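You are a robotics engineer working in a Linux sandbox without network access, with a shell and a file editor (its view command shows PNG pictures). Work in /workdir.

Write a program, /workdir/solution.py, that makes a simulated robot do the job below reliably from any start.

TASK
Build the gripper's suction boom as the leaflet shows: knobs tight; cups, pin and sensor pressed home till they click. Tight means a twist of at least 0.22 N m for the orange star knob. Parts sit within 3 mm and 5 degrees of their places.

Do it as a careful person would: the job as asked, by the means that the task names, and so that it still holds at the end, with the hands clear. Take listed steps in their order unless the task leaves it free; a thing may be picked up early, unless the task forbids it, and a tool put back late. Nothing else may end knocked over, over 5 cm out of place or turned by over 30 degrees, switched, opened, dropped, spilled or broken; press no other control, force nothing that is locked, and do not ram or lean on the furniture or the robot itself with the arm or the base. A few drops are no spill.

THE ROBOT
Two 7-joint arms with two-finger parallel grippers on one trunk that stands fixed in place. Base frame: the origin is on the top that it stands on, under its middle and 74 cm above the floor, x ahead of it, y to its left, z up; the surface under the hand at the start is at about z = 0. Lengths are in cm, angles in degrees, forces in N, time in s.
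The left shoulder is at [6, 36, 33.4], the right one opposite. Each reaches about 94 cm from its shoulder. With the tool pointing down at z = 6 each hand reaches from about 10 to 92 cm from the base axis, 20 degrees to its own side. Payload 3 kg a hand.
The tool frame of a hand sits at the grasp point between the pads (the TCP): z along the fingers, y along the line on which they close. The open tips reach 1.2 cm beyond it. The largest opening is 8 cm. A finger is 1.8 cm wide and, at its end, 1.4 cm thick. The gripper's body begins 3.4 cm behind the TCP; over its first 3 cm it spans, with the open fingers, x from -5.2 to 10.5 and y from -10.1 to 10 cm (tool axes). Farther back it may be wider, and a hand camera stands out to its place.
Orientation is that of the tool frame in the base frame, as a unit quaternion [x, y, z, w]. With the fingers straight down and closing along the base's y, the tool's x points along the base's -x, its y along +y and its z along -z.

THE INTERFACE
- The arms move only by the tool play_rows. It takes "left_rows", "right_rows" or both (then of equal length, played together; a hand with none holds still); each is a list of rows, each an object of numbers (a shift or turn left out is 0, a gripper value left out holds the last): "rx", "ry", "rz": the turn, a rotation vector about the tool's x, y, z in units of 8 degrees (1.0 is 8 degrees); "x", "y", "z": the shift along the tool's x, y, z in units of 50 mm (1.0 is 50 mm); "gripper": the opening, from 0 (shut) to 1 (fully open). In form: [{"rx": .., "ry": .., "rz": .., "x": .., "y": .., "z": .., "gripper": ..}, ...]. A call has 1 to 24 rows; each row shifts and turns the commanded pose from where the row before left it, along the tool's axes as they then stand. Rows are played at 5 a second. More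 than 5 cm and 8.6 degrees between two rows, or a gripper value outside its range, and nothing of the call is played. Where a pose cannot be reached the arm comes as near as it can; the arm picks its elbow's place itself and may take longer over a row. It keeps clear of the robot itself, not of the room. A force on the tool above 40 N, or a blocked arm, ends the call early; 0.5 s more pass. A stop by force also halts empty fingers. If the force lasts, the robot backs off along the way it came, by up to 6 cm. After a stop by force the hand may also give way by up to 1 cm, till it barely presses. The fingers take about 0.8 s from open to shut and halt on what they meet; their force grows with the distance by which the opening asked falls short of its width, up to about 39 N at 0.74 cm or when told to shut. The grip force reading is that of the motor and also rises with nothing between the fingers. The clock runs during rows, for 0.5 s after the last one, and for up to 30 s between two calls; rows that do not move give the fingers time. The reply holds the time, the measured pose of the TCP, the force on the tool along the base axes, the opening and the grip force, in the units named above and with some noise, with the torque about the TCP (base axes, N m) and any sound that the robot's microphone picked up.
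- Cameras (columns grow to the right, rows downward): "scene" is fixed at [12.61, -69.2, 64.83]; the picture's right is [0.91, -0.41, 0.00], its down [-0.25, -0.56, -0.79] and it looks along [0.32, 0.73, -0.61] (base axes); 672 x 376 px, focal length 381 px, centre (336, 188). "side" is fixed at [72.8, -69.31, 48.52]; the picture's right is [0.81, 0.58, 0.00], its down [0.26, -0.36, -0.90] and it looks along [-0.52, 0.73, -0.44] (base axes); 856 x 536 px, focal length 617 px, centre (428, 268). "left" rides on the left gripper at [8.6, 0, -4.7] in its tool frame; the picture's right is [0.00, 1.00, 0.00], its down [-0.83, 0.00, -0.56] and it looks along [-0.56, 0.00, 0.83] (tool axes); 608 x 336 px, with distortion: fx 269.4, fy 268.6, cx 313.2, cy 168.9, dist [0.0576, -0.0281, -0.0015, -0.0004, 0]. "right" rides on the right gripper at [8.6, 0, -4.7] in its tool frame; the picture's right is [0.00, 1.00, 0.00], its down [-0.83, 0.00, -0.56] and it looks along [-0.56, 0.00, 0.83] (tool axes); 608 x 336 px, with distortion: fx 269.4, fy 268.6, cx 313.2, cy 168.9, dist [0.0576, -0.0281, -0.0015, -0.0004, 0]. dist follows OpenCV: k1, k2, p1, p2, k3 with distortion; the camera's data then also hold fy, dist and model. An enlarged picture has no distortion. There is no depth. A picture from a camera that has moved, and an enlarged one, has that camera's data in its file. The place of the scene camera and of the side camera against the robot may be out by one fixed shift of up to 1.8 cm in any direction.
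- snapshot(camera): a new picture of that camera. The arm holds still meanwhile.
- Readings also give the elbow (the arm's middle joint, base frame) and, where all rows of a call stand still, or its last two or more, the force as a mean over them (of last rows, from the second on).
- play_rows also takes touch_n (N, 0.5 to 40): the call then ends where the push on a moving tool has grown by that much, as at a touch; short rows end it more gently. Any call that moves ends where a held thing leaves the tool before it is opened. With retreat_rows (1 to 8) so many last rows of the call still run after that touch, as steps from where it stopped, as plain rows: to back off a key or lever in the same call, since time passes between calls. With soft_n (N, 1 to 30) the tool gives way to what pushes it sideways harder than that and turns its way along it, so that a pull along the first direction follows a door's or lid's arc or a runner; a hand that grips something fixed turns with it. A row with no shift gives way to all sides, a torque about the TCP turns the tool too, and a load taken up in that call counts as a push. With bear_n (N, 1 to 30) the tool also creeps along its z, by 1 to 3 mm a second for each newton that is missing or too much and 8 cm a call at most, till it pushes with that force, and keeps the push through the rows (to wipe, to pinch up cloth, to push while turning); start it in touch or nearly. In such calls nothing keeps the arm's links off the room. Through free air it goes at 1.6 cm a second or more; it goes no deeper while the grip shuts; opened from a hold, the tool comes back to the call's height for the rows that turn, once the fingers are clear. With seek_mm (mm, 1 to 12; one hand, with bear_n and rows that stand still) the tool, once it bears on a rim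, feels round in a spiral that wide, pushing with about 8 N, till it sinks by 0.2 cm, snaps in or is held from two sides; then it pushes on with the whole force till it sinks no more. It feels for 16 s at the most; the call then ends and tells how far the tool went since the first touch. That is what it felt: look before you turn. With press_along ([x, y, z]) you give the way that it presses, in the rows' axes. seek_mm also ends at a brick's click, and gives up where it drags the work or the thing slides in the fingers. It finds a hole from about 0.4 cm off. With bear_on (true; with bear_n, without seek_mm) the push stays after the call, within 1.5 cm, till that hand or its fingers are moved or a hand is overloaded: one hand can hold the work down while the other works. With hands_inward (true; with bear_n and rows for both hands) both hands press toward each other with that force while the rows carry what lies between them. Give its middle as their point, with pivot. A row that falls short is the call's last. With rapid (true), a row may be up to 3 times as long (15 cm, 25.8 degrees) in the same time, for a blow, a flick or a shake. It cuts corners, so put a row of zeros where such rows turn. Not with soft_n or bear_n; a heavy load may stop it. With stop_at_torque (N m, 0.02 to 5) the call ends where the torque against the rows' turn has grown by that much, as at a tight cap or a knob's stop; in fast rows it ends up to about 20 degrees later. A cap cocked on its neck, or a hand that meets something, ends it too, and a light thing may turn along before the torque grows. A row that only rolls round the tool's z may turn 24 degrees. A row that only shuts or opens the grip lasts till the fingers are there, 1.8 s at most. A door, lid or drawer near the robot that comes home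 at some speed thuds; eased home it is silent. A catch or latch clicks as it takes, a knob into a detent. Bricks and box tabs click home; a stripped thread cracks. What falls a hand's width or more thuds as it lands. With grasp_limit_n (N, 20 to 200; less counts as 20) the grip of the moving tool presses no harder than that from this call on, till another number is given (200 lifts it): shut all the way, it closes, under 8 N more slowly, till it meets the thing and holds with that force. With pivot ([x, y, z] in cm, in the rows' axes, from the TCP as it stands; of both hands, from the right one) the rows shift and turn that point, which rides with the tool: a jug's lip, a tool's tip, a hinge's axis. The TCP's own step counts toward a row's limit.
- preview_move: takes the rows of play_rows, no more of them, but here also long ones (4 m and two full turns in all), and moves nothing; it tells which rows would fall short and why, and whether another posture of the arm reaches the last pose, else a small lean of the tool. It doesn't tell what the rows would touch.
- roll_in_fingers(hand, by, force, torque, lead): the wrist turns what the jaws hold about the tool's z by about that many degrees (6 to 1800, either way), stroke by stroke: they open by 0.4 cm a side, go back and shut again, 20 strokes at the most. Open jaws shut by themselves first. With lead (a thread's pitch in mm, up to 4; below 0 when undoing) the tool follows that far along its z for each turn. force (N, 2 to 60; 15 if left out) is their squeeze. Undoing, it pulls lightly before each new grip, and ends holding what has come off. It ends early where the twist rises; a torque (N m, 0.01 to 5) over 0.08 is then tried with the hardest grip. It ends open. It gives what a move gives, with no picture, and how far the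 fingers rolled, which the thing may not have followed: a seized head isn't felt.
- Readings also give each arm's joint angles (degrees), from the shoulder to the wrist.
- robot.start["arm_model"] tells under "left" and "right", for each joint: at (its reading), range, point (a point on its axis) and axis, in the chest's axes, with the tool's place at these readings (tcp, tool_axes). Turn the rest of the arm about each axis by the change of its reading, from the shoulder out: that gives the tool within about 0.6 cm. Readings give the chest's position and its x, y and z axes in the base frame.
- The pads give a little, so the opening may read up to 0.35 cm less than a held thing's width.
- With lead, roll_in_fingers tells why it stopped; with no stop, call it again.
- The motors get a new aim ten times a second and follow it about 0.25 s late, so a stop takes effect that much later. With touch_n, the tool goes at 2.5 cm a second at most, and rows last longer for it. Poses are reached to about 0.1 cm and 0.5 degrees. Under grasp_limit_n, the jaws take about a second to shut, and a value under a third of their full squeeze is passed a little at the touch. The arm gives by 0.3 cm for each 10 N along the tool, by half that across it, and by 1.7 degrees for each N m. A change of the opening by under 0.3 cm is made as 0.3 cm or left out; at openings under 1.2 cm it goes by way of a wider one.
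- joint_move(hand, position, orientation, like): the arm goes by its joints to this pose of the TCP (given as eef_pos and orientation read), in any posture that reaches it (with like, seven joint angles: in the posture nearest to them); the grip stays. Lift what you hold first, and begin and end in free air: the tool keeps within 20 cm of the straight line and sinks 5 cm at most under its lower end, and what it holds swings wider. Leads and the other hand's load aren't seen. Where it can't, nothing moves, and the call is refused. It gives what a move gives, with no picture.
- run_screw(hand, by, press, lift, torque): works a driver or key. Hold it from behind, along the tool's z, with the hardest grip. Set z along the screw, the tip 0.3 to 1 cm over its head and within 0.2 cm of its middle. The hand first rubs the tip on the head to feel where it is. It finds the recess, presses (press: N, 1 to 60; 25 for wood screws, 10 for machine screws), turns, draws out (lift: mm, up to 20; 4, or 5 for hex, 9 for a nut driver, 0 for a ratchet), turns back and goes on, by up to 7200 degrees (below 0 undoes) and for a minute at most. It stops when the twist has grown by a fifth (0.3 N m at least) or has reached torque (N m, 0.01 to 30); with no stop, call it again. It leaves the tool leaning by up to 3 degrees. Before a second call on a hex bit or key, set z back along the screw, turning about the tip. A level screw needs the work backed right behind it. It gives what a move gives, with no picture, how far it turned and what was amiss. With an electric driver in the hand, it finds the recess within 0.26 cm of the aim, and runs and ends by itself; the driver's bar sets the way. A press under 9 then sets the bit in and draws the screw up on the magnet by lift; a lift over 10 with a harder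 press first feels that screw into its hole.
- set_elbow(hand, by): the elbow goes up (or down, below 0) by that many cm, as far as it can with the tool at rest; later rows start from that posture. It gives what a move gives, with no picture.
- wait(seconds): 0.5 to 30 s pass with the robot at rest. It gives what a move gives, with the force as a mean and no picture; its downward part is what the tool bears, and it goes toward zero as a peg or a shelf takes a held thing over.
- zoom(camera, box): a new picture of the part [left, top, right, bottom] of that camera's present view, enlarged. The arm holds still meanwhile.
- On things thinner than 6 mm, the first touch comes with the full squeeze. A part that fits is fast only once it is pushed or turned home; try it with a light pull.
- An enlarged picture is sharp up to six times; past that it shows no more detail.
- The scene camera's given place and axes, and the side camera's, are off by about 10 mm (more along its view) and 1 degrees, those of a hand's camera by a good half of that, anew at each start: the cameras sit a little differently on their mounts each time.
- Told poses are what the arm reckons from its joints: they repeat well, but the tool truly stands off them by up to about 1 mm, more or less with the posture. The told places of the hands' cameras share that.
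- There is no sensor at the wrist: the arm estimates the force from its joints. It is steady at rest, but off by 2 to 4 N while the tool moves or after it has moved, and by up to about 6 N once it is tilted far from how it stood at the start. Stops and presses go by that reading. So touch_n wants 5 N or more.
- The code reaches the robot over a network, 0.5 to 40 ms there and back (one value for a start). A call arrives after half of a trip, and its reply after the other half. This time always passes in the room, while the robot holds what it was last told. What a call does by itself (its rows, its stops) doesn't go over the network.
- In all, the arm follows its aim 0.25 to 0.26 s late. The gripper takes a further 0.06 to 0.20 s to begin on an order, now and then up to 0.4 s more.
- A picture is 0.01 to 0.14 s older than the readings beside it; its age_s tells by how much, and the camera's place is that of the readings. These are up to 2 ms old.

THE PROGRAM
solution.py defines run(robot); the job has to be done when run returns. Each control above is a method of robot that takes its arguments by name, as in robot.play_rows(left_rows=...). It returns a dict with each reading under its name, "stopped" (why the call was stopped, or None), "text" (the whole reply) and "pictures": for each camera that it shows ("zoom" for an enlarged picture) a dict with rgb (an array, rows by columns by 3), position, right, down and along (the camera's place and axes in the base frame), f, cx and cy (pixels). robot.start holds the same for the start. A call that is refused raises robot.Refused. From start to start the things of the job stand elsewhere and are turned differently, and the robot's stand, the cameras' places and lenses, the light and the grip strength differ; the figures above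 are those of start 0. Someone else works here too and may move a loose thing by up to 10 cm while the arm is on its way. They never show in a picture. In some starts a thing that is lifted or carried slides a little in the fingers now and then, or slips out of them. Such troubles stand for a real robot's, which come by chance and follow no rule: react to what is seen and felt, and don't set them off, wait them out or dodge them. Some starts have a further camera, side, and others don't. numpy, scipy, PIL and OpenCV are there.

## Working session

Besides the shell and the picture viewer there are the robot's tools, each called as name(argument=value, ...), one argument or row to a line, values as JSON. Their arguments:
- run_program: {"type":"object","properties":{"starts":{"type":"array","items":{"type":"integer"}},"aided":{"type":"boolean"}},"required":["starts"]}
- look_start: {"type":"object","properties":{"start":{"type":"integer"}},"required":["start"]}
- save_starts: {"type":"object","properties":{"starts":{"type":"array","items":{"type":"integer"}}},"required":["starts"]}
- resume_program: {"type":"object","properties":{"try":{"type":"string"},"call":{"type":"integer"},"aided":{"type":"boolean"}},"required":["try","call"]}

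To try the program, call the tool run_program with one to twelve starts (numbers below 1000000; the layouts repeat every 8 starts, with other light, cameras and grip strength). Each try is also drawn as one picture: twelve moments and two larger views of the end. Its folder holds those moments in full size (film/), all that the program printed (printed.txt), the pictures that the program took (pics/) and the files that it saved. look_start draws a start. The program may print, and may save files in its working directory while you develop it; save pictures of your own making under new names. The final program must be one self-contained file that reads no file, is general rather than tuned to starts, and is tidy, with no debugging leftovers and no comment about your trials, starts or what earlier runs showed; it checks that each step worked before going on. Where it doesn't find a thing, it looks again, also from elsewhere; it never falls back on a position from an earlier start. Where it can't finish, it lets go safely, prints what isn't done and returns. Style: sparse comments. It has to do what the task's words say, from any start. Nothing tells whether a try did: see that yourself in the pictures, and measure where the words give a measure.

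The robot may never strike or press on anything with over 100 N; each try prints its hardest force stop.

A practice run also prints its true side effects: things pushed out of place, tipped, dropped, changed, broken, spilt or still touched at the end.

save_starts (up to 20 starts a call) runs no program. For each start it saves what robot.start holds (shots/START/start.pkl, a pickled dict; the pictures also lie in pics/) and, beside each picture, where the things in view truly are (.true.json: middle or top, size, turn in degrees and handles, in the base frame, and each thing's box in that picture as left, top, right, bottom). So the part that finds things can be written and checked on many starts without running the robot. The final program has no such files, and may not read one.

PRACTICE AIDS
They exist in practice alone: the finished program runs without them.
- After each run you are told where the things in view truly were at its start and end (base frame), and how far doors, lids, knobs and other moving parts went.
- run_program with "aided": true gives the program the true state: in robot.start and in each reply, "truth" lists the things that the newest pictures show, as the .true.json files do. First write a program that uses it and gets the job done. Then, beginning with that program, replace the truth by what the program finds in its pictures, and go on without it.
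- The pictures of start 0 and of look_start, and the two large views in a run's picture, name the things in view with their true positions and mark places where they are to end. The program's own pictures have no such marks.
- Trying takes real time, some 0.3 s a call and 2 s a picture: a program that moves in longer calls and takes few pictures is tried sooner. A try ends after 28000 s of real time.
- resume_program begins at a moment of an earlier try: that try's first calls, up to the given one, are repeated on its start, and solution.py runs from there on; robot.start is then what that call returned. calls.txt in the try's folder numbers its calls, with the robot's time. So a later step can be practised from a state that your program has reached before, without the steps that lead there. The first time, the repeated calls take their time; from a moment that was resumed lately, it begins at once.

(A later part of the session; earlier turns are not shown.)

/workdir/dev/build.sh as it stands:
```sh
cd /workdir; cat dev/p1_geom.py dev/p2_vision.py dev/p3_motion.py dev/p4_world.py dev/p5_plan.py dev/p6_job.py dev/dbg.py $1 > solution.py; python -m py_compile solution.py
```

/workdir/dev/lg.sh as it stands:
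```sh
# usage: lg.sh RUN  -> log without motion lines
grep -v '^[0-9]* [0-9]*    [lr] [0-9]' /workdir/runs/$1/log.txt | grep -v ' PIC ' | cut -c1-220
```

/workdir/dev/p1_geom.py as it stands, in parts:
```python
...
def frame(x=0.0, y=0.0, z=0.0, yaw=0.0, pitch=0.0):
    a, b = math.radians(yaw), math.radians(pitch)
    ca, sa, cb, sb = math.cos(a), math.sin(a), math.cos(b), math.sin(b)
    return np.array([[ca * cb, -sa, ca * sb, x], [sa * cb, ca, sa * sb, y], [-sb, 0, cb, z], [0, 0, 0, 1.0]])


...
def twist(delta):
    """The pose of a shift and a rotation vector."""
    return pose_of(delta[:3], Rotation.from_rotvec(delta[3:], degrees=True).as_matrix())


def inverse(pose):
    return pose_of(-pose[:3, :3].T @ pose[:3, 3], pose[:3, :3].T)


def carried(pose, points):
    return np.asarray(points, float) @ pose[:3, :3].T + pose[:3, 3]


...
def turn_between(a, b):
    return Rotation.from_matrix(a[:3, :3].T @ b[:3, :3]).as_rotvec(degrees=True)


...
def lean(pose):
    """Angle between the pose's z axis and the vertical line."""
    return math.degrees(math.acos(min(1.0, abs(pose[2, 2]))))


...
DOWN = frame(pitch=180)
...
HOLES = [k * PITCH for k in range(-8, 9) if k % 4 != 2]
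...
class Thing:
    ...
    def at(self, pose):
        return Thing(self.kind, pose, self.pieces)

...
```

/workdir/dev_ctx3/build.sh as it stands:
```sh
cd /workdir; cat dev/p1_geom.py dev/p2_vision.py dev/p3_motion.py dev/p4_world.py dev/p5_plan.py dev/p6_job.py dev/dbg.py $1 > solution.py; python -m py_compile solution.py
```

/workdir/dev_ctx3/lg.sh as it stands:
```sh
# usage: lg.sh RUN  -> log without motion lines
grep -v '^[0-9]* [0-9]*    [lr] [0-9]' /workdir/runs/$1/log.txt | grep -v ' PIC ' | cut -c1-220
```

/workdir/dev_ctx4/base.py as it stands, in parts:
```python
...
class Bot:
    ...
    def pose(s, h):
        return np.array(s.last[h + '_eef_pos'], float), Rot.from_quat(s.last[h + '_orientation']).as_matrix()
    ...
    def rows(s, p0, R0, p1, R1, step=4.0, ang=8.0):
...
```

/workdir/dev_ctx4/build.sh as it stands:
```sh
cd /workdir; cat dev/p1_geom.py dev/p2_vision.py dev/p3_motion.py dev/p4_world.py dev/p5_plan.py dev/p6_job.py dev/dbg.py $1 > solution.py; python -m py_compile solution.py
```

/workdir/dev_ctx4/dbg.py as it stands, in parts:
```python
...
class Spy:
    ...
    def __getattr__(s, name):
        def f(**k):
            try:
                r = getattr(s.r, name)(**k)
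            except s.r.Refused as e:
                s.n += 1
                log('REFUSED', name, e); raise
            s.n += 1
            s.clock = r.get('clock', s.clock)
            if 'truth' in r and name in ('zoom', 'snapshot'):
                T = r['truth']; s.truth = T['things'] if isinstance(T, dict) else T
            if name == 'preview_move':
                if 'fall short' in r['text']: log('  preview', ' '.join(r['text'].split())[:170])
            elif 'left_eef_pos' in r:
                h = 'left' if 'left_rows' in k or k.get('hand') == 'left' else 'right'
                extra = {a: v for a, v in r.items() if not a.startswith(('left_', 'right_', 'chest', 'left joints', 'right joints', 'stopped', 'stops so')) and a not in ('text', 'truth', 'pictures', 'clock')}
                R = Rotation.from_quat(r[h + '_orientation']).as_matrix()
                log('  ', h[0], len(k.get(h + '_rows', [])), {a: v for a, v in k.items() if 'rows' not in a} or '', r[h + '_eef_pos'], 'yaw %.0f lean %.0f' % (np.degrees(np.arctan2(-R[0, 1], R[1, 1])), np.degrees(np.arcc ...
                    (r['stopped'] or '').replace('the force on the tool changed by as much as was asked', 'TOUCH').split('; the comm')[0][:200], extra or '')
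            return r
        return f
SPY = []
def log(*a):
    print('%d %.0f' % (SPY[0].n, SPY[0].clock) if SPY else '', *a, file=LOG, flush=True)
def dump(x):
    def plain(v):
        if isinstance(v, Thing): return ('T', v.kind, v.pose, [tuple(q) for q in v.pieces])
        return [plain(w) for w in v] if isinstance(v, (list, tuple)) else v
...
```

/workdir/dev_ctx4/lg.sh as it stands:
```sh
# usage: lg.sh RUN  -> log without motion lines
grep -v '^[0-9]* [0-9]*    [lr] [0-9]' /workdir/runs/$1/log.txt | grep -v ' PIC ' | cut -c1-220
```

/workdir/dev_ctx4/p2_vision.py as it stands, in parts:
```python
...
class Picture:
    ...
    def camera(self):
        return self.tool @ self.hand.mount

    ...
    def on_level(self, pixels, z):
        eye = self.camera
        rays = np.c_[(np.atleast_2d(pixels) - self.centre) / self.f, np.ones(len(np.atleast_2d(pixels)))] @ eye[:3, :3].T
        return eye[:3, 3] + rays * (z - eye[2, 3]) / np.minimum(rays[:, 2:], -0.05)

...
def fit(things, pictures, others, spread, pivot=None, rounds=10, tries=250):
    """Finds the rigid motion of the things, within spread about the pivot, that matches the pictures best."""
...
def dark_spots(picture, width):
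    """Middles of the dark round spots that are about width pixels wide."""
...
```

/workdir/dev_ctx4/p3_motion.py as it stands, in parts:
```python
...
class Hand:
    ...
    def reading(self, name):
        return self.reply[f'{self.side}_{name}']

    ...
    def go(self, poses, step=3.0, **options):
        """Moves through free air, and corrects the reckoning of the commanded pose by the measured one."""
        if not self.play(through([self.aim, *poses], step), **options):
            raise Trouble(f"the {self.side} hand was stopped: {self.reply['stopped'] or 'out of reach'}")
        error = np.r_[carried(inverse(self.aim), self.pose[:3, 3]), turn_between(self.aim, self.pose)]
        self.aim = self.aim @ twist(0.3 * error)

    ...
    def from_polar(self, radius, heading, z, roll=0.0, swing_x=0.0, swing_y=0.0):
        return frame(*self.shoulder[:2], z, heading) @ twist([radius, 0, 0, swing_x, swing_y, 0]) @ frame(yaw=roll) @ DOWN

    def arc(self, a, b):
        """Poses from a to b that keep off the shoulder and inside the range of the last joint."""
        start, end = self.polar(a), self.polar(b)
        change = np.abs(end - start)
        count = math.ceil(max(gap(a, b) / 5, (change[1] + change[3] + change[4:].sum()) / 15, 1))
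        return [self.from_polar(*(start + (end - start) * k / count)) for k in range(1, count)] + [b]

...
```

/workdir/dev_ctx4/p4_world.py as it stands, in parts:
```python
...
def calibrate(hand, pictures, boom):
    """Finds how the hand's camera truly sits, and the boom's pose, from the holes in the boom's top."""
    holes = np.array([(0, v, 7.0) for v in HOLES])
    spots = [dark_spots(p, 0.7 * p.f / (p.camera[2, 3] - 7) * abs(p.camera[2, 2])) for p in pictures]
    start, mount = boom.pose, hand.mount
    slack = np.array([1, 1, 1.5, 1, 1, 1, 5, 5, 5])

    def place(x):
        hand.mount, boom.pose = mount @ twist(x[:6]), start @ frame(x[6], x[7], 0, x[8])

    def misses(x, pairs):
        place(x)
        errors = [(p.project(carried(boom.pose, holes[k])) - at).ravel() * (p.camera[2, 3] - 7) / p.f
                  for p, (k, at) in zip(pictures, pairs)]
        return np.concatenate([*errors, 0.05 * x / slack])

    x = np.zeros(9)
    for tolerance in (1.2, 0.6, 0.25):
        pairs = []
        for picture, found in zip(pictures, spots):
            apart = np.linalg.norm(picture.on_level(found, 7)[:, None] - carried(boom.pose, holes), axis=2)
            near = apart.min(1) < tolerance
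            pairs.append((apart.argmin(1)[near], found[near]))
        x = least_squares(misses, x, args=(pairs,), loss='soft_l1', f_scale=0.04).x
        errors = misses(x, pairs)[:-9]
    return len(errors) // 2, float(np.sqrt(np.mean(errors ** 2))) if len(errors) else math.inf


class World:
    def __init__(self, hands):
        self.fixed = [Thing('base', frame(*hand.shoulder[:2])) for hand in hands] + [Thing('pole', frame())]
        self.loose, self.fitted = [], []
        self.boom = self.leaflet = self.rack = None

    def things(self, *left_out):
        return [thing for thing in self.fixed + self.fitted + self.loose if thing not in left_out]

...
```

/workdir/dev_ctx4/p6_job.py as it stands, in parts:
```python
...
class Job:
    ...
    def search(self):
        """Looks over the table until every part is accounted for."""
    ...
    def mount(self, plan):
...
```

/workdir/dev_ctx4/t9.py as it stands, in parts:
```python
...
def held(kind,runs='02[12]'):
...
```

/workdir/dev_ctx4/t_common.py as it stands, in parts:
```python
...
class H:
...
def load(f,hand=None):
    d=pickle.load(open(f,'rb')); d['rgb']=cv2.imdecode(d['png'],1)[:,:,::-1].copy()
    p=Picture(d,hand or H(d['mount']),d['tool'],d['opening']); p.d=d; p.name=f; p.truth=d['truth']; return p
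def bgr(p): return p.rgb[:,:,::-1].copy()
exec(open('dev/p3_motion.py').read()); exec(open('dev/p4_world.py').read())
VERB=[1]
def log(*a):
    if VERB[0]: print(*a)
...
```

```bash
cd /workdir; for s in 0 1 2 4 5 6 7 11; do sh dev/lg.sh 022_start$s | grep -E " boom | CAL | leaflet | rack " | head -7| cut -c1-150; done; ls runs/022_start7 | grep '^p0' | head -12
```

```text
29 30 boom [29.94  2.64  0.    0.02  0.  ] (0.2056563527942472, 0.7719380688711205, 1216.3200000000002)
29 30 leaflet [53.63 -0.71  0.3   0.19 30.  ] (0.590842899420987, 0.9722517681834492, 191.36)
51 60 CAL right 76 0.015162885268784763 [0.34 0.2  1.48] [-0.05 -0.02 -0.09] [30.    2.99  0.   -0.    0.  ]
77 96 CAL left 72 0.020615002440239467 [-0.35 -0.01 -1.26] [0.04 0.13 0.21] [30.04  3.    0.    0.    0.  ]
77 96 rack [ 29.   -36.98   0.     0.08   0.  ] (0.33691647197100594, 0.9471746285403531, 439.14)
30 33 boom [24.97 18.22  0.    0.05  0.  ] (0.2821623190113377, 0.7969949485254932, 1158.0800000000002)
30 33 leaflet [45.43 21.25  0.3   3.14 30.  ] (0.5313948169944296, 0.9608390562800297, 261.04)
99 62 CAL right 47 0.01866188930129533 [ 0.09 -0.16 -0.53] [-0.07 -0.2  -0.11] [24.99 18.    0.    0.01  0.  ]
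121 95 CAL left 86 0.01600933218313449 [-0.05  0.06 -0.74] [-0.06 -0.32  0.01] [25.   18.    0.    0.03  0.  ]
121 95 rack [ 24.03 -21.98   0.    -0.06   0.  ] (0.31831524756890306, 0.88394072284546, 390.26000000000005)
29 32 boom [30.91  3.14  0.   -0.68  0.  ] (0.2954756776544062, 0.7499760312709041, 1224.16)
29 32 leaflet [51.75 -2.8   0.3   7.77 30.  ] (0.333553570756728, 0.970273774736659, 222.04000000000002)
51 62 CAL right 74 0.025457509497372813 [0.01 0.13 0.97] [-0.31  0.26 -0.42] [29.99  2.91  0.   -0.09  0.  ]
77 97 CAL left 82 0.015329939743256955 [ 0.1  -0.75 -0.35] [ 0.25 -0.28 -0.67] [30.02  2.98  0.   -0.01  0.  ]
77 97 rack [ 28.92 -37.02   0.    -0.11   0.  ] (0.2956089575022937, 0.8786250405628908, 437.58000000000004)
29 31 boom [29.79  7.45  0.    0.31  0.  ] (0.31580860189029153, 0.8275647845960432, 1215.2)
29 31 leaflet [51.1  11.43  0.3  11.58 30.  ] (0.4635754343239181, 0.9465253470724473, 231.92000000000002)
51 62 CAL right 67 0.01805866410792052 [ 0.2   0.05 -0.37] [-0.15  0.8  -0.36] [30.    7.97  0.   -0.    0.  ]
77 97 CAL left 82 0.01590280046144164 [ 0.15  0.15 -0.43] [-0.17  0.21  0.46] [29.98  7.97  0.   -0.03  0.  ]
77 97 rack [ 28.99 -31.98   0.     0.08   0.  ] (0.3023151497366608, 0.8737835719950026, 435.24)
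29 31 boom [30.34  2.59  0.    0.41  0.  ] (0.2842270728656971, 0.7954097401343926, 1225.2800000000002)
29 31 leaflet [55.37 14.79  0.3  -1.49 30.  ] (0.3623379664431943, 0.9667438636608167, 228.28)
51 61 CAL right 76 0.017159016558254792 [ 0.29 -0.39 -0.12] [0.02 0.02 0.49] [29.95  2.96  0.   -0.02  0.  ]
77 97 CAL left 29 0.03820043368569174 [-1.89 -2.12  0.5 ] [4.17 0.6  0.43] [25.84  0.5   0.   -0.06  0.  ]
77 97 rack [ 28.97 -37.     0.     0.11   0.  ] (0.3040895515930153, 0.9257186111575828, 434.2)
30 33 boom [29.58 12.86  0.    0.74  0.  ] (0.2875527833008202, 0.7244579561555253, 1158.64)
30 33 leaflet [50.98 15.17  0.3   1.8  30.  ] (0.40567161082969405, 0.9152452129138197, 245.96)
52 63 CAL right 54 0.014333969334740631 [ 0.52 -0.06  0.13] [0.01 0.24 0.47] [30.01 12.99  0.   -0.05  0.  ]
77 97 CAL left 90 0.024050283869873353 [-0.25  0.35  0.54] [0.03 0.51 0.69] [30.01 12.99  0.    0.    0.  ]
77 97 rack [ 29.   -27.01   0.     0.04   0.  ] (0.2948330107963446, 0.8923600593352699, 437.58000000000004)
p0005.pkl
p0008.pkl
p0011.pkl
p0014.pkl
p0020.pkl
p0023.pkl
p0026.pkl
p0029.pkl
p0032.pkl
p0035.pkl
p0038.pkl
p0041.pkl
```

```bash
cd /workdir; cat > dev/t12.py <<'E'
exec(open('dev/t_common.py').read())
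run=sys.argv[1]
fs=[f for f in sorted(glob.glob(f'runs/{run}/p0*.pkl')) if int(f[-8:-4])<=77]
P=[load(f) for f in fs]; P=[p for p in P if p.d['side']=='left']; h=H(P[0].d['told'])
boom=Thing('boom',frame(29.95,2.96))
holes = np.array([(0, v, 7.0) for v in HOLES])
for p in P:
    p.hand=h; s=dark_spots(p, 0.7 * p.f / (p.camera[2, 3] - 7) * abs(p.camera[2, 2])); q=p.on_level(s,7) if len(s) else np.zeros((0,3))
    d=q[:,None]-carried(boom.pose,holes); k=np.linalg.norm(d,axis=2).argmin(1); d=d[np.arange(len(k)),k]
    print(p.name[-9:],len(s),np.round(d[np.linalg.norm(d,axis=1)<2.5,:2],1).tolist())
E
python dev/t12.py 022_start7
```

```text
p0005.pkl 11 [[1.1, 0.7], [1.0, 0.8], [1.0, -1.8], [1.0, 1.0], [0.9, 1.2], [0.9, -1.4], [0.9, -1.3]]
p0008.pkl 22 [[0.7, 0.6], [0.6, -1.9], [0.6, 0.9], [0.6, 1.0], [0.6, -1.5], [0.6, 1.3]]
p0011.pkl 39 [[0.3, -0.8], [0.3, -0.8], [0.5, -1.8], [0.5, 1.1], [0.4, -1.6], [0.4, 1.3], [0.4, -1.4], [0.4, -1.2], [0.4, -1.1], [0.4, -1.1], [0.4, -1.0], [0.4, -0.9], [0.3, -0.8]]
p0014.pkl 25 [[-1.8, 1.2], [-1.6, -0.2], [0.6, -0.8], [0.6, -0.8], [0.6, -0.7], [0.5, -0.7], [0.9, -1.6], [0.8, 1.2], [0.8, -1.4], [0.8, -1.3], [0.8, -1.2], [0.7, -1.1], [0.7, -1.0], [0.7, -1.0], [0.7, -0.9]]
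p0058.pkl 6 [[-0.5, -0.8], [-0.4, -0.9], [-0.4, -0.9], [-0.4, -1.1], [-0.4, -1.1], [-0.3, -1.2]]
p0061.pkl 5 [[-0.4, -0.7], [-0.4, -0.8], [-0.3, -0.9], [-0.3, -1.1], [-0.3, -1.2]]
p0064.pkl 6 [[-0.4, -0.7], [-0.4, -0.8], [-0.4, -0.9], [-0.3, -1.2], [-0.3, 1.4], [-0.3, -1.5]]
p0067.pkl 6 [[-0.9, 0.1], [-0.9, 0.0], [-0.9, -0.1], [-0.8, -0.2], [-0.8, -0.4], [-0.8, -0.5]]
p0070.pkl 1 [[-0.6, 0.5]]
p0073.pkl 3 [[0.1, 1.0], [0.1, 1.1], [0.1, 1.2]]
p0077.pkl 5 [[0.8, -1.0], [0.8, -0.7], [0.7, -0.6], [0.7, -0.5], [0.7, -0.3]]
```

```bash
cd /workdir; python - <<'E'
p='dev/p4_world.py'; s=open(p).read()
a=s.index("    x = np.zeros(9)\n    for tolerance"); b=s.index("class World:")
s=s[:a]+'''    def settle(x):
        for tolerance in (1.2, 0.6, 0.25):
            place(x)
            pairs = []
            for picture, found in zip(pictures, spots):
                apart = np.linalg.norm(picture.on_level(found, 7)[:, None] - carried(boom.pose, holes), axis=2)
                near = apart.min(1) < tolerance
                pairs.append((apart.argmin(1)[near], found[near]))
            x = least_squares(misses, x, args=(pairs,), loss='soft_l1', f_scale=0.04).x
        matched = (np.hypot(*misses(x, pairs)[:-9].reshape(-1, 2).T) < 0.08).sum()
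        return matched - ((x / slack) ** 2).sum(), x

    matched, x = max((settle(np.r_[shift, np.zeros(7)]) for shift in product((0, -1.1, 1.1), repeat=2)), key=lambda r: r[0])
    place(x)
    return matched


'''+s[b:]
s=s.replace("start, mount = boom.pose, hand.mount\n","start, mount = boom.pose, hand.told_mount\n")
s=s.replace('''from the holes in the boom's top."""''','''from the holes in the boom's top; tells how many fit."""''')
open(p,'w').write(s)
E
cat > dev/t12.py <<'E'
exec(open('dev/t_common.py').read())
rng=np.random.default_rng(1)
for run in sys.argv[1:]:
  L=open(f'runs/{run}/log.txt').read().split('\n'); n=[int(l.split()[0]) for l in L if ' CAL ' in l][-1]; B=[float(x) for x in [l for l in L if ' CAL ' in l][0].split('[')[-1].strip(']').split()[:2]]
  A=[load(f) for f in sorted(glob.glob(f'runs/{run}/p0*.pkl')) if int(f[-8:-4])<=n]
  for side in('left','right'):
    P=[p for p in A if p.d['side']==side]; out=[]
    for k in range(3):
        h=H(P[0].d['told']); h.mount=h.told_mount=h.mount@twist(rng.normal(size=6)*(.3,.3,.4,.3,.3,.3)*(k>0))
        for p in P: p.hand=h
        boom=Thing('boom',frame(*B)@frame(*rng.normal(size=2)*.5*(k>0))); t=time.time()
        a=calibrate(h,P[:4],boom); b=calibrate(h,P,boom)
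        out.append('%.0f %.0f %s'%(a,b,np.round(boom.pose[:2,3],2)))
    print(run,side,' | '.join(out),'%.1fs'%(time.time()-t),np.round((inverse(P[0].d['told'])@h.mount)[:3,3],2))
E
export OMP_NUM_THREADS=1 OPENBLAS_NUM_THREADS=1; python dev/t12.py 022_start7 022_start0 022_start1 >tmp/o1.txt 2>&1 & python dev/t12.py 022_start2 022_start4 022_start11 > tmp/o2.txt 2>&1; wait; cat tmp/o1.txt tmp/o2.txt
```

```text
022_start7 left 38 70 [29.92  2.92] | 38 69 [29.92  2.92] | 38 69 [29.92  2.92] 1.4s [ 0.57 -0.5   0.67]
022_start7 right 34 75 [29.95  2.96] | 32 74 [29.95  2.96] | 34 75 [29.95  2.96] 1.2s [ 0.29 -0.39 -0.12]
022_start0 left 30 71 [30.04  3.  ] | 31 71 [30.04  3.  ] | 30 71 [30.04  3.  ] 1.2s [-0.35 -0.01 -1.26]
022_start0 right 35 75 [30.    2.99] | 34 74 [30.    2.99] | 35 75 [30.    2.99] 1.2s [0.34 0.2  1.48]
022_start1 left 47 86 [25. 18.] | 46 85 [25. 18.] | 47 86 [25. 18.] 1.2s [-0.05  0.06 -0.74]
022_start1 right 20 47 [24.99 18.  ] | 20 47 [24.99 18.  ] | 19 46 [24.99 18.  ] 1.0s [ 0.09 -0.17 -0.53]
022_start2 left 40 81 [30.02  2.98] | 40 81 [30.02  2.98] | 40 81 [30.02  2.98] 1.1s [ 0.1  -0.75 -0.35]
022_start2 right 32 72 [29.99  2.91] | 32 72 [29.99  2.91] | 32 72 [29.99  2.91] 1.4s [0.01 0.13 0.97]
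022_start4 left 41 82 [29.98  7.97] | 41 82 [29.98  7.97] | 40 81 [29.98  7.97] 1.1s [ 0.15  0.15 -0.43]
022_start4 right 26 66 [30.    7.97] | 26 66 [30.    7.97] | 26 66 [30.    7.97] 1.4s [ 0.2   0.05 -0.37]
022_start11 left 44 88 [30.01 12.99] | 43 87 [30.01 12.99] | 44 88 [30.01 12.99] 1.2s [-0.25  0.35  0.54]
022_start11 right 15 53 [30.01 12.99] | 15 53 [30.01 12.99] | 15 53 [30.01 12.99] 1.2s [ 0.52 -0.06  0.12]
```

```bash
cd /workdir; awk '$1>=330 && $1<=560' runs/022_start1/log.txt | grep -E "preview|PLAN|STEP|TROUBLE" | cut -c1-215 | awk '{k=$0; gsub(/[0-9.-]+/,"N",k); if (k!=p) print; p=k}' | head -50; grep -n -E "pop|snap" runs/022_start2/log.txt | cut -c1-200
```

```text
332 410 PLAN block left stage 6.25 Grasp(u=0, z=3.0, width=2.5, spin=300, tilt=-12, skew=0, stroke=0, cost=1.0, use='drag', roll=0) [0. 0. 1.] [ 28.62 -12.52   0.   -43.66   0.  ]
359 467 PLAN block right mount 2.72 Grasp(u=0, z=3.2, width=3.6, spin=180, tilt=0, skew=0, stroke=0, cost=0.0, use='mount', roll=0) [0. 0. 1.] [25.03 23.49  5.2   0.03  0.  ]
377 498 STEP OK Step(kind='block', stud=2, place=(0, 5.5, 5.2))
378 498   preview right hand would fall short: row 7, 8, 9, 10, 11 (row 7: the arm would meet the other arm; short by 2.1 cm and 4.0 degrees; no clear posture reaches the last pose from he
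383 498   preview right hand would fall short: row 9, 10, 11, 12, 13 (row 9: the arm would meet the other arm; short by 2.3 cm and 2.0 degrees; no clear posture reaches the last pose from 
384 498   preview right hand would fall short: row 15, 16, 17, 18, 19 (row 15: the arm would meet the other arm; short by 1.3 cm and 7.0 degrees; no clear posture reaches the last pose fro
391 504 PLAN knob right stage 8.01 Grasp(u=0, z=2.3, width=2.97, spin=180, tilt=0, skew=0, stroke=180, cost=0.0, use='mount', roll=0) [0. 0. 1.] [ 37.03  18.     0.   -30.     0.  ]
408 527   preview right hand would fall short: row 6, 7, 8, 9, 10 (row 6: the arm would meet the other arm; short by 1.9 cm and 4.0 degrees; no clear posture reaches the last pose from her
410 527   preview right hand would fall short: row 7, 8, 9, 10, 11 (row 7: the arm would meet the other arm; short by 2.2 cm and 0.0 degrees; no clear posture reaches the last pose from he
411 527   preview right hand would fall short: row 10, 11, 12, 13, 14 (row 10: the arm would meet the other arm; short by 2.3 cm and 2.0 degrees; no clear posture reaches the last pose fro
412 527   preview right hand would fall short: row 6, 7, 8, 9, 10 (row 6: the arm would meet the other arm; short by 2.0 cm and 2.0 degrees; no clear posture reaches the last pose from her
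413 527   preview right hand would fall short: row 7, 8, 9, 10, 11 (row 7: the arm would meet the other arm; short by 2.0 cm and 0.0 degrees; no clear posture reaches the last pose from he
414 527   preview right hand would fall short: row 6, 7, 8, 9, 10 (row 6: the arm would meet the other arm; short by 2.0 cm and 3.0 degrees; no clear posture reaches the last pose from her
420 533 PLAN knob right stage 6.02 Grasp(u=0, z=2.3, width=2.97, spin=180, tilt=0, skew=0, stroke=180, cost=0.0, use='mount', roll=0) [0. 0. 1.] [35.04 16.    0.    0.    0.  ]
437 556   preview right hand would fall short: row 6, 7, 8, 9, 10 (row 6: the arm would meet the other arm; short by 2.3 cm and 2.0 degrees; no clear posture reaches the last pose from her
440 556   preview right hand would fall short: row 9, 10, 11, 12, 13 (row 9: the arm would meet the other arm; short by 1.2 cm and 1.0 degrees; no clear posture reaches the last pose from 
441 556   preview right hand would fall short: row 15, 16, 17, 18, 19 (row 15: the arm would meet the other arm; short by 1.3 cm and 7.0 degrees; no clear posture reaches the last pose fro
442 556   preview right hand would fall short: row 9, 10, 11, 12, 13 (row 9: the arm would meet the other arm; short by 1.2 cm and 2.0 degrees; no clear posture reaches the last pose from 
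452 576 PLAN knob left stage 7.43 Grasp(u=0, z=2.3, width=3.18, spin=110, tilt=0, skew=0, stroke=180, cost=0.6666666666666666, use='mount', roll=0) [0. 0. 1.] [  41.04   14.      0.   -110.      0.  ]
471 606   preview right hand would fall short: row 14, 15, 16, 17, 18 (row 14: the arm would meet the other arm; short by 2.3 cm and 2.0 degrees; no clear posture reaches the last pose fro
472 606   preview right hand would fall short: row 17, 18, 19, 20, 21 (row 17: the arm would meet the other arm; short by 1.6 cm and 11.0 degrees; no clear posture reaches the last pose fr
473 606   preview right hand would fall short: row 14, 15, 16, 17, 18 (row 14: the arm would meet the other arm; short by 2.3 cm and 3.0 degrees; no clear posture reaches the last pose fro
474 606   preview right hand would fall short: row 16, 17, 18, 19, 20 (row 16: the arm would meet the other arm; short by 1.8 cm and 11.0 degrees; no clear posture reaches the last pose fr
476 606   preview right hand would fall short: row 14 (row 14: the arm would meet the other arm; short by 2.3 cm and 4.0 degrees; no clear posture reaches the last pose from here; it does 
477 606   preview right hand would fall short: row 16, 17, 18, 19, 20 (row 16: the arm would meet the other arm; short by 1.8 cm and 10.0 degrees; no clear posture reaches the last pose fr
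488 619 PLAN knob left stage 6.82 Grasp(u=0, z=2.3, width=2.97, spin=120, tilt=0, skew=0, stroke=180, cost=0.0, use='mount', roll=0) [0. 0. 1.] [  41.03   18.      0.   -120.      0.  ]
507 649   preview right hand would fall short: row 14, 15, 16, 17, 18 (row 14: the arm would meet the other arm; short by 3.4 cm and 2.0 degrees; no clear posture reaches the last pose fro
508 649   preview right hand would fall short: row 18, 19, 20, 21, 22 (row 18: the arm would meet the other arm; short by 2.2 cm and 17.0 degrees; no clear posture reaches the last pose fr
509 649   preview right hand would fall short: row 14, 15, 16, 17, 18 (row 14: the arm would meet the other arm; short by 3.4 cm and 4.0 degrees; no clear posture reaches the last pose fro
510 649   preview right hand would fall short: row 18, 19, 20, 21, 22 (row 18: the arm would meet the other arm; short by 2.3 cm and 17.0 degrees; no clear posture reaches the last pose fr
511 649   preview right hand would fall short: row 14, 15, 16, 17, 18 (row 14: the arm would meet the other arm; short by 3.4 cm and 5.0 degrees; no clear posture reaches the last pose fro
512 649   preview right hand would fall short: row 17, 18, 19, 20, 21 (row 17: the arm would meet the other arm; short by 2.6 cm and 19.0 degrees; no clear posture reaches the last pose fr
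522 661 PLAN knob left stage 6.7 Grasp(u=0, z=2.3, width=2.97, spin=120, tilt=0, skew=0, stroke=180, cost=0.0, use='mount', roll=0) [0. 0. 1.] [  41.04   14.      0.   -120.      0.  ]
541 690   preview right hand would fall short: row 14, 15, 16, 17, 18 (row 14: the arm would meet the other arm; short by 3.4 cm and 2.0 degrees; no clear posture reaches the last pose fro
542 690   preview right hand would fall short: row 17, 18, 19, 20, 21 (row 17: the arm would meet the other arm; short by 2.5 cm and 17.0 degrees; no clear posture reaches the last pose fr
543 690   preview right hand would fall short: row 14, 15, 16, 17, 18 (row 14: the arm would meet the other arm; short by 3.4 cm and 4.0 degrees; no clear posture reaches the last pose fro
544 690   preview right hand would fall short: row 17, 18, 19, 20, 21 (row 17: the arm would meet the other arm; short by 2.7 cm and 18.0 degrees; no clear posture reaches the last pose fr
546 690   preview right hand would fall short: row 14, 15, 16, 17, 18 (row 14: the arm would meet the other arm; short by 3.4 cm and 5.0 degrees; no clear posture reaches the last pose fro
547 690   preview right hand would fall short: row 16, 17, 18, 19, 20 (row 16: the arm would meet the other arm; short by 2.9 cm and 19.0 degrees; no clear posture reaches the last pose fr
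556 703 PLAN knob right stage 6.87 Grasp(u=0, z=2.3, width=2.97, spin=120, tilt=0, skew=0, stroke=180, cost=0.0, use='mount', roll=0) [0. 0. 1.] [ 41.03  18.     0.   -90.     0.  ]
1250:1136 1724    r 3  [35.04, 19.4, 14.01] yaw 105 lean 0 F [-5.1, -9.4, 19.4] Tz 0.2 op 4.06 32.4  {'heard': 'snap'}
1289:1167 1763    r 3  [25.03, -2.58, 14.12] yaw 105 lean 2 F [-6.9, -3.9, 20.3] Tz 0.0 op 4.06 33.2  {'heard': 'snap'}
1290:1168 1764    r 4  [25.09, -2.71, 14.82] yaw 105 lean 1 F [-0.2, -0.9, 1.8] Tz 0.01 op 4.06 32.8  {'heard': 'pop'}
1365:1219 1832    r 3  [34.93, -13.78, 14.05] yaw 90 lean 1 F [-6.7, -5.4, 27.2] Tz 0.09 op 4.06 33.1  {'heard': 'snap'}
1444:1274 1906    r 3  [35.03, 8.34, 12.98] yaw 119 lean 27 F [-4.0, -11.2, 23.5] Tz 0.14 op 1.79 33.2  {'heard': 'snap'}
1445:1275 1908    r 5  [34.99, 8.57, 13.78] yaw 119 lean 27 F [-0.7, -1.3, 0.4] Tz -0.06 op 1.79 32.9  {'heard': 'pop'}
1484:1306 1947    r 3  [25.0, 8.5, 14.29] yaw 90 lean 46 F [1.3, -3.2, 17.7] Tz -0.01 op 1.34 32.8  {'heard': 'snap'}
```

```bash
cd /workdir; python - <<'E'
p='dev/dbg.py'; s=open(p).read()
s=s.replace("""'op', r[h + '_opening'], r[h + '_grip_force'],""","""'op', r[h + '_opening'], r[h + '_grip_force'], 'E', np.round(r[h + '_elbow']).astype(int), 'sw %.0f' % swivel(h, r),""")
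s=s.replace("'stopped', 'stops so'))","'stopped', 'stops so', 'head pan'))")
s=s.replace("SPY = []\n","""SPY = []
def swivel(h, r):
    S = np.array([6, 36 if h == 'left' else -36, 33.4]); u = np.array(r[h + '_eef_pos']) - 20.7 * Rotation.from_quat(r[h + '_orientation']).as_matrix()[:, 2] - S
    u /= np.linalg.norm(u); side = np.cross((0, 0, 1), u); side /= np.linalg.norm(side); e = r[h + '_elbow'] - S
    return np.degrees(np.arctan2(e @ side, e @ np.cross(u, side)))
""")
open(p,'w').write(s)
E
cat > dev/x5.py <<'E'
import re
def run(robot):
    robot = Spy(robot); SPY.append(robot)
    job = Job(robot); L, R = job.hands
    for mover, idle in ((R, L), (L, R)):
        for park in ((38, 40, 36), (30, 0, 62), (30, 25, 62), (30, 50, 62)):
            mover.go(mover.arc(mover.aim, mover.from_polar(50, -10 * mover.outward, 30)))
            goal = idle.from_polar(park[0], park[1] * idle.outward, park[2])
            idle.go(idle.arc(idle.aim, goal))
            out = []
            for bearing in (0, 25, 50):
                for z in (11, 3):
                    row = []
                    for yaw in (0, 45, 90, 135, 180):
                        b = -bearing * idle.outward
                        poses = [frame(*idle.shoulder[:2], z, b) @ frame(r, yaw=-yaw * mover.outward) @ DOWN for r in range(31, 12, -1)]
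                        lead = mover.arc(mover.aim, poses[0]); lead = [lead[k] for k in np.linspace(0, len(lead) - 1, 6).astype(int)[1:-1]]
                        t = robot.r.preview_move(**{mover.side + '_rows': mover.rows(lead + poses)})['text']
                        m = re.search(r'fall short: row (\d+).*?\(row \d+: ([^;]*)', t, re.S)
                        row.append('%d%s' % (31 - (int(m[1]) - 5) + 1, '' if 'other arm' in m[2] else '?') if m else '<13')
                    out.append('b%d z%d ' % (bearing, z) + ' '.join(row))
            print(mover.side, park, idle.reading('elbow'), ' | '.join(out))
        mover.go(mover.arc(mover.aim, mover.from_polar(50, -10 * mover.outward, 30))); 
        mover.go(mover.arc(mover.aim, mover.from_polar(30, 0, 62)))
E
sh dev/build.sh dev/x5.py
```

```text
(no output)
```

run_program(
  starts=[1],
  aided=true,
)

```text
start 1: the program ran to its end; ended at 46 s after 260 calls; force stops 0; side effects: none; picture: runs/024_start1/film.png
truly, at the start (base frame, cm): black cup arm middle [26.8, 48.5, 3.7], turned -79.0 degrees; yellow stem spring middle [35.2, 40.4, 1.7], turned -66.0 degrees; black cup arm middle [12.0, 51.4, 3.7], turned -98.0 degrees; yellow stem spring middle [35.3, 46.1, 1.7], turned -71.0 degrees; black cup arm middle [20.0, 60.3, 3.7], turned -61.0 degrees; yellow stem spring middle [35.6, 60.7, 1.7], turned -94.0 degrees; red locator block middle [24.0, -10.5, 1.5], turned -114.0 degrees; blue bellows cup middle [38.0, -4.0, 2.9], turned -90.0 degrees; blue bellows cup middle [38.0, -12.0, 2.9], turned -90.0 degrees; blue bellows cup middle [38.0, -20.0, 2.9], turned -90.0 degrees; tall locating pin middle [21.0, -22.0, 5.6], turned -90.0 degrees; orange-tipped sensor middle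 [27.0, -22.0, 4.6], turned -90.0 degrees; orange star knob middle [39.1, 33.3, 1.2], turned -100.0 degrees; orange star knob middle [29.1, 15.1, 1.2], turned -127.0 degrees; orange star knob middle [32.4, 31.9, 1.2], turned -70.0 degrees; orange star knob middle [32.4, 5.8, 1.2], turned -121.0 degrees
truly, at the end (base frame, cm): black cup arm middle [26.8, 48.5, 3.7], turned -79.0 degrees; yellow stem spring middle [35.2, 40.4, 1.7], turned -66.0 degrees; black cup arm middle [12.0, 51.4, 3.7], turned -98.0 degrees; yellow stem spring middle [35.3, 46.1, 1.7], turned -71.0 degrees; black cup arm middle [20.0, 60.3, 3.7], turned -61.0 degrees; yellow stem spring middle [35.6, 60.7, 1.7], turned -94.0 degrees; red locator block middle [24.0, -10.5, 1.5], turned -114.0 degrees; blue bellows cup middle [38.0, -4.0, 2.9], turned -90.0 degrees; blue bellows cup middle [38.0, -12.0, 2.9], turned -90.0 degrees; blue bellows cup middle [38.0, -20.0, 2.9], turned -90.0 degrees; tall locating pin middle [21.0, -22.0, 5.6], turned -90.0 degrees; orange-tipped sensor middle [27.0, -22.0, 4.6], turned -90.0 degrees; orange star knob middle [39.1, 33.3, 1.2], turned -100.0 degrees; orange star knob middle [29.1, 15.1, 1.2], turned -127.0 degrees; orange star knob middle [32.4, 31.9, 1.2], turned -70.0 degrees; orange star knob middle [32.4, 5.8, 1.2], turned -121.0 degrees
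right (38, 40, 36) [-2.21, 31.5, 64.7] b0 z11 24 24 23 23 23 | b0 z3 23 17? 21 17? 16? | b25 z11 20 18 21? 17 17 | b25 z3 22? 17? 21? 17? 16? | b50 z11 20 20 21? 20 20 | b50 z3 22? 17 21? 17 17
right (30, 0, 62) [-6.69, 31.4, 63.09] b0 z11 21 21 21? 20 20 | b0 z3 21? 17? 21? 18 16 | b25 z11 19 17 22 17? 16 | b25 z3 22? 17? 21? 17? 16? | b50 z11 20 18 21? 18 18 | b50 z3 22? 17? 21? 17? 16?
right (30, 25, 62) [-6.0, 30.7, 63.3] b0 z11 22 22 22 22 21 | b0 z3 22 17? 21? 17? 16? | b25 z11 20 18 21? 17 16 | b25 z3 22? 17? 21? 17? 16? | b50 z11 20 19 21? 19 19 | b50 z3 22? 17 21? 17 16
right (30, 50, 62) [-5.6, 29.32, 63.21] b0 z11 24 23 23 23 23 | b0 z3 23 17? 21 17? 16? | b25 z11 20 18 21? 17 17 | b25 z3 21? 17? 21? 17? 16? | b50 z11 19 20 21? 20 19 | b50 z3 22? 17 21? 17 17
left (38, 40, 36) [-7.38, -39.11, 63.0] b0 z11 19 20 20 18 19 | b0 z3 21? 17? 21? 17? 16? | b25 z11 19 18 21? 17 14 | b25 z3 22? 17? 21? 17? 16? | b50 z11 20 17 21? 17 16 | b50 z3 22? 17? 21? 17? 16?
left (30, 0, 62) [-6.69, -40.7, 63.08] b0 z11 18 16 20? 17 15 | b0 z3 21? 17? 21? 17? 16? | b25 z11 18 17? 21? 17? <13 | b25 z3 22? 17? 21? 17? 16? | b50 z11 18 17? 21? 17? <13 | b50 z3 22? 17? 21? 17? 16?
left (30, 25, 62) [-8.39, -39.4, 62.5] b0 z11 19 17 20? 18 16 | b0 z3 21? 17? 21? 17? 16? | b25 z11 18 17? 20? 17? <13 | b25 z3 22? 17? 21? 17? 16? | b50 z11 19 17? 21? 17? 15 | b50 z3 22? 17? 21? 17? 16?
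left (30, 50, 62) [-10.8, -37.59, 61.29] b0 z11 20 20 20 18 19 | b0 z3 21? 17? 21? 17? 16? | b25 z11 18 18 20? 17 14 | b25 z3 22? 17? 21? 17? 16? | b50 z11 20 17? 20? 17? 16 | b50 z3 22? 17? 21? 17? 16?
```

```bash
cd /workdir; cat dev/p1_geom.py dev/p3_motion.py > solution.py; cat >> solution.py <<'E'
def run(robot):
    np.set_printoptions(precision=2,suppress=True)
    r=robot.start
    def show(t,r): print(t,r['right_eef_pos'],r['right_wrist_force'],r['right_opening'],(r['stopped'] or '')[:60],r.get('heard',''))
    def play(t,rows,**k): r=robot.play_rows(right_rows=rows,**k); show(t,r); return r
    show('',r)
    for k in range(4):
        play('up',[{'z':-0.02}]*3+[{}]*2)
        play('down',[{'z':0.03}]*2+[{}])
        play('turn',[{'rz':15/8,'z':0.001}]*2)
E
```

```text
(no output)
```

resume_program(
  try="022_start2",
  call=395,
)

```text
start 2: the program ran to its end; ended at 674 s after 12 calls; force stops 3, the hardest at 40 N; side effects: sb knob is still touched; picture: runs/025_start2/film.png
truly, at the start (base frame, cm): black cup arm middle [29.2, 33.1, 3.7], turned -96.0 degrees; yellow stem spring middle [50.0, 24.2, 1.7], turned -117.0 degrees; black cup arm middle [24.5, 40.8, 3.7], turned -93.0 degrees; yellow stem spring middle [48.3, 33.0, 1.7], turned -63.0 degrees; black cup arm middle [34.3, 49.0, 3.7], turned -103.0 degrees; yellow stem spring middle [47.5, 42.1, 1.7], turned -62.0 degrees; red locator block middle [28.7, -28.5, 1.5], turned -85.0 degrees; blue bellows cup middle [43.0, -19.0, 2.9], turned -90.0 degrees; blue bellows cup middle [43.0, -27.0, 2.9], turned -90.0 degrees; blue bellows cup middle [43.0, -35.0, 2.9], turned -90.0 degrees; tall locating pin middle [26.0, -37.0, 5.6], turned -90.0 degrees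; orange-tipped sensor middle [32.0, -37.0, 4.6], turned -90.0 degrees; orange star knob middle [36.7, 9.4, 1.2], turned -123.0 degrees; orange star knob middle [44.0, 12.4, 1.2], turned -106.0 degrees; orange star knob middle [38.8, 0.6, 1.2], turned -110.0 degrees; orange star knob middle [36.6, -7.3, 1.2], turned -126.0 degrees
truly, at the end (base frame, cm): black cup arm middle [32.3, -13.6, 8.9], turned -90.0 degrees; yellow stem spring middle [50.0, 24.2, 1.7], turned -117.0 degrees; black cup arm middle [27.7, -2.5, 8.9], turned 90.0 degrees; yellow stem spring middle [48.3, 33.0, 1.7], turned -63.0 degrees; black cup arm middle [32.3, 19.5, 8.9], turned -90.0 degrees; yellow stem spring middle [47.5, 42.1, 1.7], turned -62.0 degrees; red locator block middle [30.0, 8.5, 6.7], turned -90.0 degrees; blue bellows cup middle [43.0, -19.0, 2.9], turned -90.0 degrees; blue bellows cup middle [43.0, -27.0, 2.9], turned -90.0 degrees; blue bellows cup middle [43.0, -35.0, 2.9], turned -90.0 degrees; tall locating pin middle [26.0, -37.0, 5.6], turned -90.0 degrees; orange-tipped sensor middle [32.0, -37.0, 4.6], turned -90.0 degrees; orange star knob middle [30.0, 19.5, 10.0], turned -171.0 degrees; orange star knob middle [41.9, 27.0, 1.2], turned -150.0 degrees; orange star knob middle [38.8, 0.6, 1.2], turned -110.0 degrees; orange star knob middle [43.5, 2.0, 1.2], turned -60.0 degrees
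 [30.01, 19.42, 11.16] [-3.6, -0.7, 1.8] 3.2  
up [30.01, 19.42, 11.16] [-2.3, 2.6, -5.0] 3.2  
down [30.0, 19.42, 11.15] [-3.5, -0.3, 1.6] 3.2  
turn [30.03, 19.42, 11.13] [-3.3, -0.8, 1.8] 3.2  
up [30.03, 19.42, 11.13] [-1.9, 3.7, -6.5] 3.2  
down [30.03, 19.42, 11.13] [-3.3, -1.3, 1.6] 3.2  
turn [30.04, 19.4, 11.11] [-2.5, 0.1, 2.3] 3.2  
up [30.04, 19.4, 11.11] [-1.3, 3.1, -4.3] 3.2  
down [30.05, 19.4, 11.11] [-2.7, -0.2, 2.5] 3.17  
turn [30.04, 19.38, 11.06] [-6.6, -3.9, 1.8] 3.17  
up [30.04, 19.38, 11.06] [-3.5, -3.3, -5.7] 3.17  
down [30.04, 19.38, 11.06] [-4.7, -6.1, 0.8] 3.17  
turn [30.01, 19.39, 11.03] [-5.5, -6.3, 1.2] 3.14
```

```bash
cd /workdir; for s in 2 1 0; do grep -B3 -A1 "TIGHT" runs/022_start$s/log.txt | cut -c1-150 | head -12; done; grep -h -o "'heard': '[a-z ,]*'" runs/02[12]*/log.txt | sort | uniq -c
```

```text
505 810    r 8  [30.11, 19.49, 9.99] yaw -120 lean 2 F [-0.4, -1.7, 1.0] Tz 0.01 op 4.54 0.0  
506 812    r 3 {'grasp_limit_n': 24} [30.03, 19.52, 9.96] yaw -120 lean 2 F [-3.3, -1.9, 2.1] Tz 0.05 op 3.04 19.9  
507 814    r 2  [30.06, 19.49, 9.94] yaw -149 lean 2 F [-1.6, -1.4, 1.6] Tz 0.68 op 3.3 20.0  
507 814 TIGHT 1910.0 0.2599999999999998
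508 815    r 3  [30.11, 19.46, 9.94] yaw -150 lean 2 F [-1.3, -2.9, 0.7] Tz 0.14 op 4.48 0.1  
--
631 985    l 2  [30.02, 8.48, 10.01] yaw -60 lean 3 F [-3.8, 1.7, 0.3] Tz 0.19 op 3.07 20.2  
632 986    l 2  [30.01, 8.38, 10.02] yaw -89 lean 3 F [-2.4, -0.4, 0.5] Tz 0.59 op 3.1 21.1  
633 987    l 2  [29.96, 8.38, 10.0] yaw -120 lean 4 F [-7.6, 2.5, 5.2] Tz 0.23 op 3.39 19.1  
633 987 TIGHT 1920.0 0.3500000000000001
634 989    l 3  [29.96, 8.38, 10.0] yaw -120 lean 3 F [-1.5, 1.6, 0.0] Tz 0.05 op 4.19 0.1  
--
692 888    r 2  [25.1, 23.4, 10.11] yaw 135 lean 1 F [0.5, -4.1, 3.1] Tz 0.11 op 3.0 21.8  
693 890    r 2  [25.0, 23.4, 10.09] yaw 106 lean 2 F [-0.9, -6.7, 2.6] Tz 0.25 op 3.04 19.9  
694 891    r 2  [24.99, 23.52, 10.05] yaw 75 lean 2 F [-2.1, -0.5, -2.1] Tz 0.33 op 3.38 19.9  
694 891 TIGHT 1920.0 0.3799999999999999
695 893    r 3  [25.15, 23.5, 10.03] yaw 75 lean 2 F [1.1, -1.1, -2.1] Tz 0.16 op 4.18 0.0  
--
1101 1459    l 3 {'grasp_limit_n': 24} [25.16, 12.74, 10.11] yaw -121 lean 2 F [-0.3, 0.8, -1.4] Tz -0.03 op 3.0 21.7  
1102 1461    l 2  [25.3, 12.68, 10.12] yaw -150 lean 2 F [4.0, -2.0, -0.3] Tz 0.59 op 3.08 21.6  
1103 1462    l 2  [25.32, 12.51, 10.12] yaw 179 lean 1 F [4.4, -5.5, -0.9] Tz 0.34 op 3.36 19.3  
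1103 1462 TIGHT 1920.0 0.3599999999999999
1104 1464    l 3  [25.33, 12.5, 10.12] yaw 179 lean 1 F [-0.2, 1.8, -0.8] Tz -0.02 op 4.16 0.0  
1563 1699    l 3 {'grasp_limit_n': 24} [30.19, -13.27, 9.91] yaw -120 lean 2 F [-1.2, 0.5, -1.3] Tz -0.03 op 3.04 23.1  {'hardest press of base, trunk
1564 1700    l 2  [30.39, -13.26, 9.94] yaw -149 lean 2 F [2.9, -2.9, -1.7] Tz 0.37 op 3.11 25.3  {'hardest press of base, trunk or arm so far': '260 
1565 1701    l 2  [30.97, -13.43, 9.93] yaw -179 lean 2 F [17.3, -13.2, -1.2] Tz 0.5 op 3.29 23.9  {'hardest press of base, trunk or arm so far': '260
1565 1701 TIGHT 1980.0 0.25
1566 1703    l 3  [30.97, -13.44, 9.93] yaw -179 lean 2 F [-0.8, 0.5, -1.2] Tz -0.03 op 4.17 0.1  {'hardest press of base, trunk or arm so far': '260 
      2 'heard': 'pop'
      8 'heard': 'snap'
      3 'heard': 'thud'
      1 'heard': 'thud, thud'
```

```bash
cd /workdir; cat > dev/t13.py <<'E'
exec(open('dev/t9.py').read().split("if __name__")[0])
rng=np.random.default_rng(0)
for kind in sys.argv[1:]:
    A=held(kind); A=[A[i] for i in rng.permutation(len(A))[:14]]; R=[];S=[]
    for p,T in A:
        th=Thing(kind,T); tilt=lean(p.tool)*np.sign(p.tool[2,0]); pivot=p.tool@DOWN@frame(pitch=-tilt)
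        if lean(pivot)>5: pivot=p.tool@DOWN@frame(pitch=tilt)
        spin=2 if kind=='arm' else .3*(kind in SYMMETRY)
        a=fit([th],[p],[],(0,.04,0,0,0,spin),pivot); b=fit([th],[p],[],(0.2, 0.04, 0.25, 0.5, 3, spin),pivot,14,350)
        c=inverse(pivot)@b.motion@pivot; foot=(inverse(pivot)@b.motion@T-inverse(pivot)@T)[:3,3]
        R.append(np.r_[c[:3,3],turn_between(np.eye(4),c)[1],foot,a.edge,b.edge])
        d=pivot@twist(rng.normal(size=6)*(.3,0,.4,0,6,0))@inverse(pivot); t2=th.at(d@T)
        a2=fit([t2],[p],[],(0,.04,0,0,0,spin),pivot); b2=fit([t2],[p],[],(0.35, 0.04, 0.45, 0.5, 7, spin),pivot,14,350); b3=fit([t2.at(b2.motion@t2.pose)],[p],[],(0.1, 0.04, 0.1, 0.5, 2, spin),pivot)
        S.append(np.r_[(inverse(pivot)@b3.motion@b2.motion@t2.pose-inverse(pivot)@T)[:3,3],a2.edge,b3.edge])
    R=np.array(R); S=np.array(S); np.set_printoptions(precision=2)
    print(kind,len(R),'mean',R.mean(0),'sd',R.std(0),'ratio max %.2f'%(R[:,8]/R[:,7]).max()); print('   slid: foot err',np.round(np.linalg.norm(S[:,:2],axis=1),2),'ratio',np.round(S[:,4]/S[:,3],1))
E
export OMP_NUM_THREADS=1 OPENBLAS_NUM_THREADS=1; python dev/t13.py knob spring pin sensor >tmp/o1.txt 2>&1 & python dev/t13.py cup arm block > tmp/o2.txt 2>&1; wait; cat tmp/o1.txt tmp/o2.txt
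```

```text
knob 14 mean [-0.03  0.01 -0.01 -0.04 -0.03  0.02 -0.01  0.33  0.5 ] sd [0.07 0.03 0.05 1.06 0.06 0.03 0.05 0.1  0.05] ratio max 3.72
   slid: foot err [0.02 0.03 0.12 0.09 0.17 0.09 0.13 0.1  0.06 0.03 0.12 0.03 0.06 0.1 ] ratio [12.3  2.1  9.7  5.3  7.7  7.1 11.5 14.5 25.   7.5  9.6  4.2 16.6 24.7]
spring 9 mean [ 0.11  0.02 -0.08  0.41  0.1   0.02 -0.08  0.31  0.44] sd [0.11 0.04 0.14 0.68 0.12 0.05 0.14 0.1  0.05] ratio max 2.27
   slid: foot err [0.07 0.07 0.31 0.07 0.13 0.05 0.1  0.05 0.05] ratio [3.9 2.9 1.8 3.5 2.  1.5 1.9 2.2 3.7]
pin 1 mean [-0.14 -0.01 -0.21 -0.8  -0.04 -0.04 -0.21  0.18  0.33] sd [0. 0. 0. 0. 0. 0. 0. 0. 0.] ratio max 1.80
   slid: foot err [0.08] ratio [2.4]
sensor 3 mean [ 0.1  -0.02 -0.04  0.23  0.07 -0.01 -0.04  0.17  0.25] sd [0.05 0.01 0.13 1.55 0.11 0.01 0.13 0.01 0.01] ratio max 1.53
   slid: foot err [2.64 0.24 2.77] ratio [1.4 1.1 1.7]
cup 14 mean [ 0.03  0.04 -0.    1.49 -0.03  0.03 -0.    0.15  0.37] sd [0.04 0.03 0.03 1.26 0.04 0.03 0.03 0.07 0.02] ratio max 4.15
   slid: foot err [0.08 0.05 0.03 0.08 0.04 0.1  0.08 0.09 0.08 0.07 0.05 0.04 0.06 0.07] ratio [3.7 5.8 3.6 2.9 5.  2.9 8.5 6.3 6.4 4.5 5.7 4.5 1.6 3.1]
arm 14 mean [ 0.01  0.02 -0.1  -0.1   0.02  0.04 -0.1   0.35  0.45] sd [0.07 0.03 0.1  0.6  0.07 0.03 0.11 0.06 0.03] ratio max 1.90
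   slid: foot err [0.06 0.74 0.67 0.07 0.06 0.07 0.11 0.11 0.05 0.11 0.08 0.07 0.01 0.04] ratio [2.4 1.2 5.8 2.7 2.4 2.6 2.7 3.2 2.5 1.5 3.6 3.1 2.1 1.5]
block 6 mean [ 0.02 -0.03  0.   -0.75  0.05 -0.02  0.02  0.29  0.49] sd [0.04 0.03 0.06 0.28 0.03 0.02 0.06 0.11 0.06] ratio max 2.48
   slid: foot err [0.05 0.04 0.05 0.09 0.02 0.13] ratio [8.  3.  7.  4.7 5.2 5.3]
```

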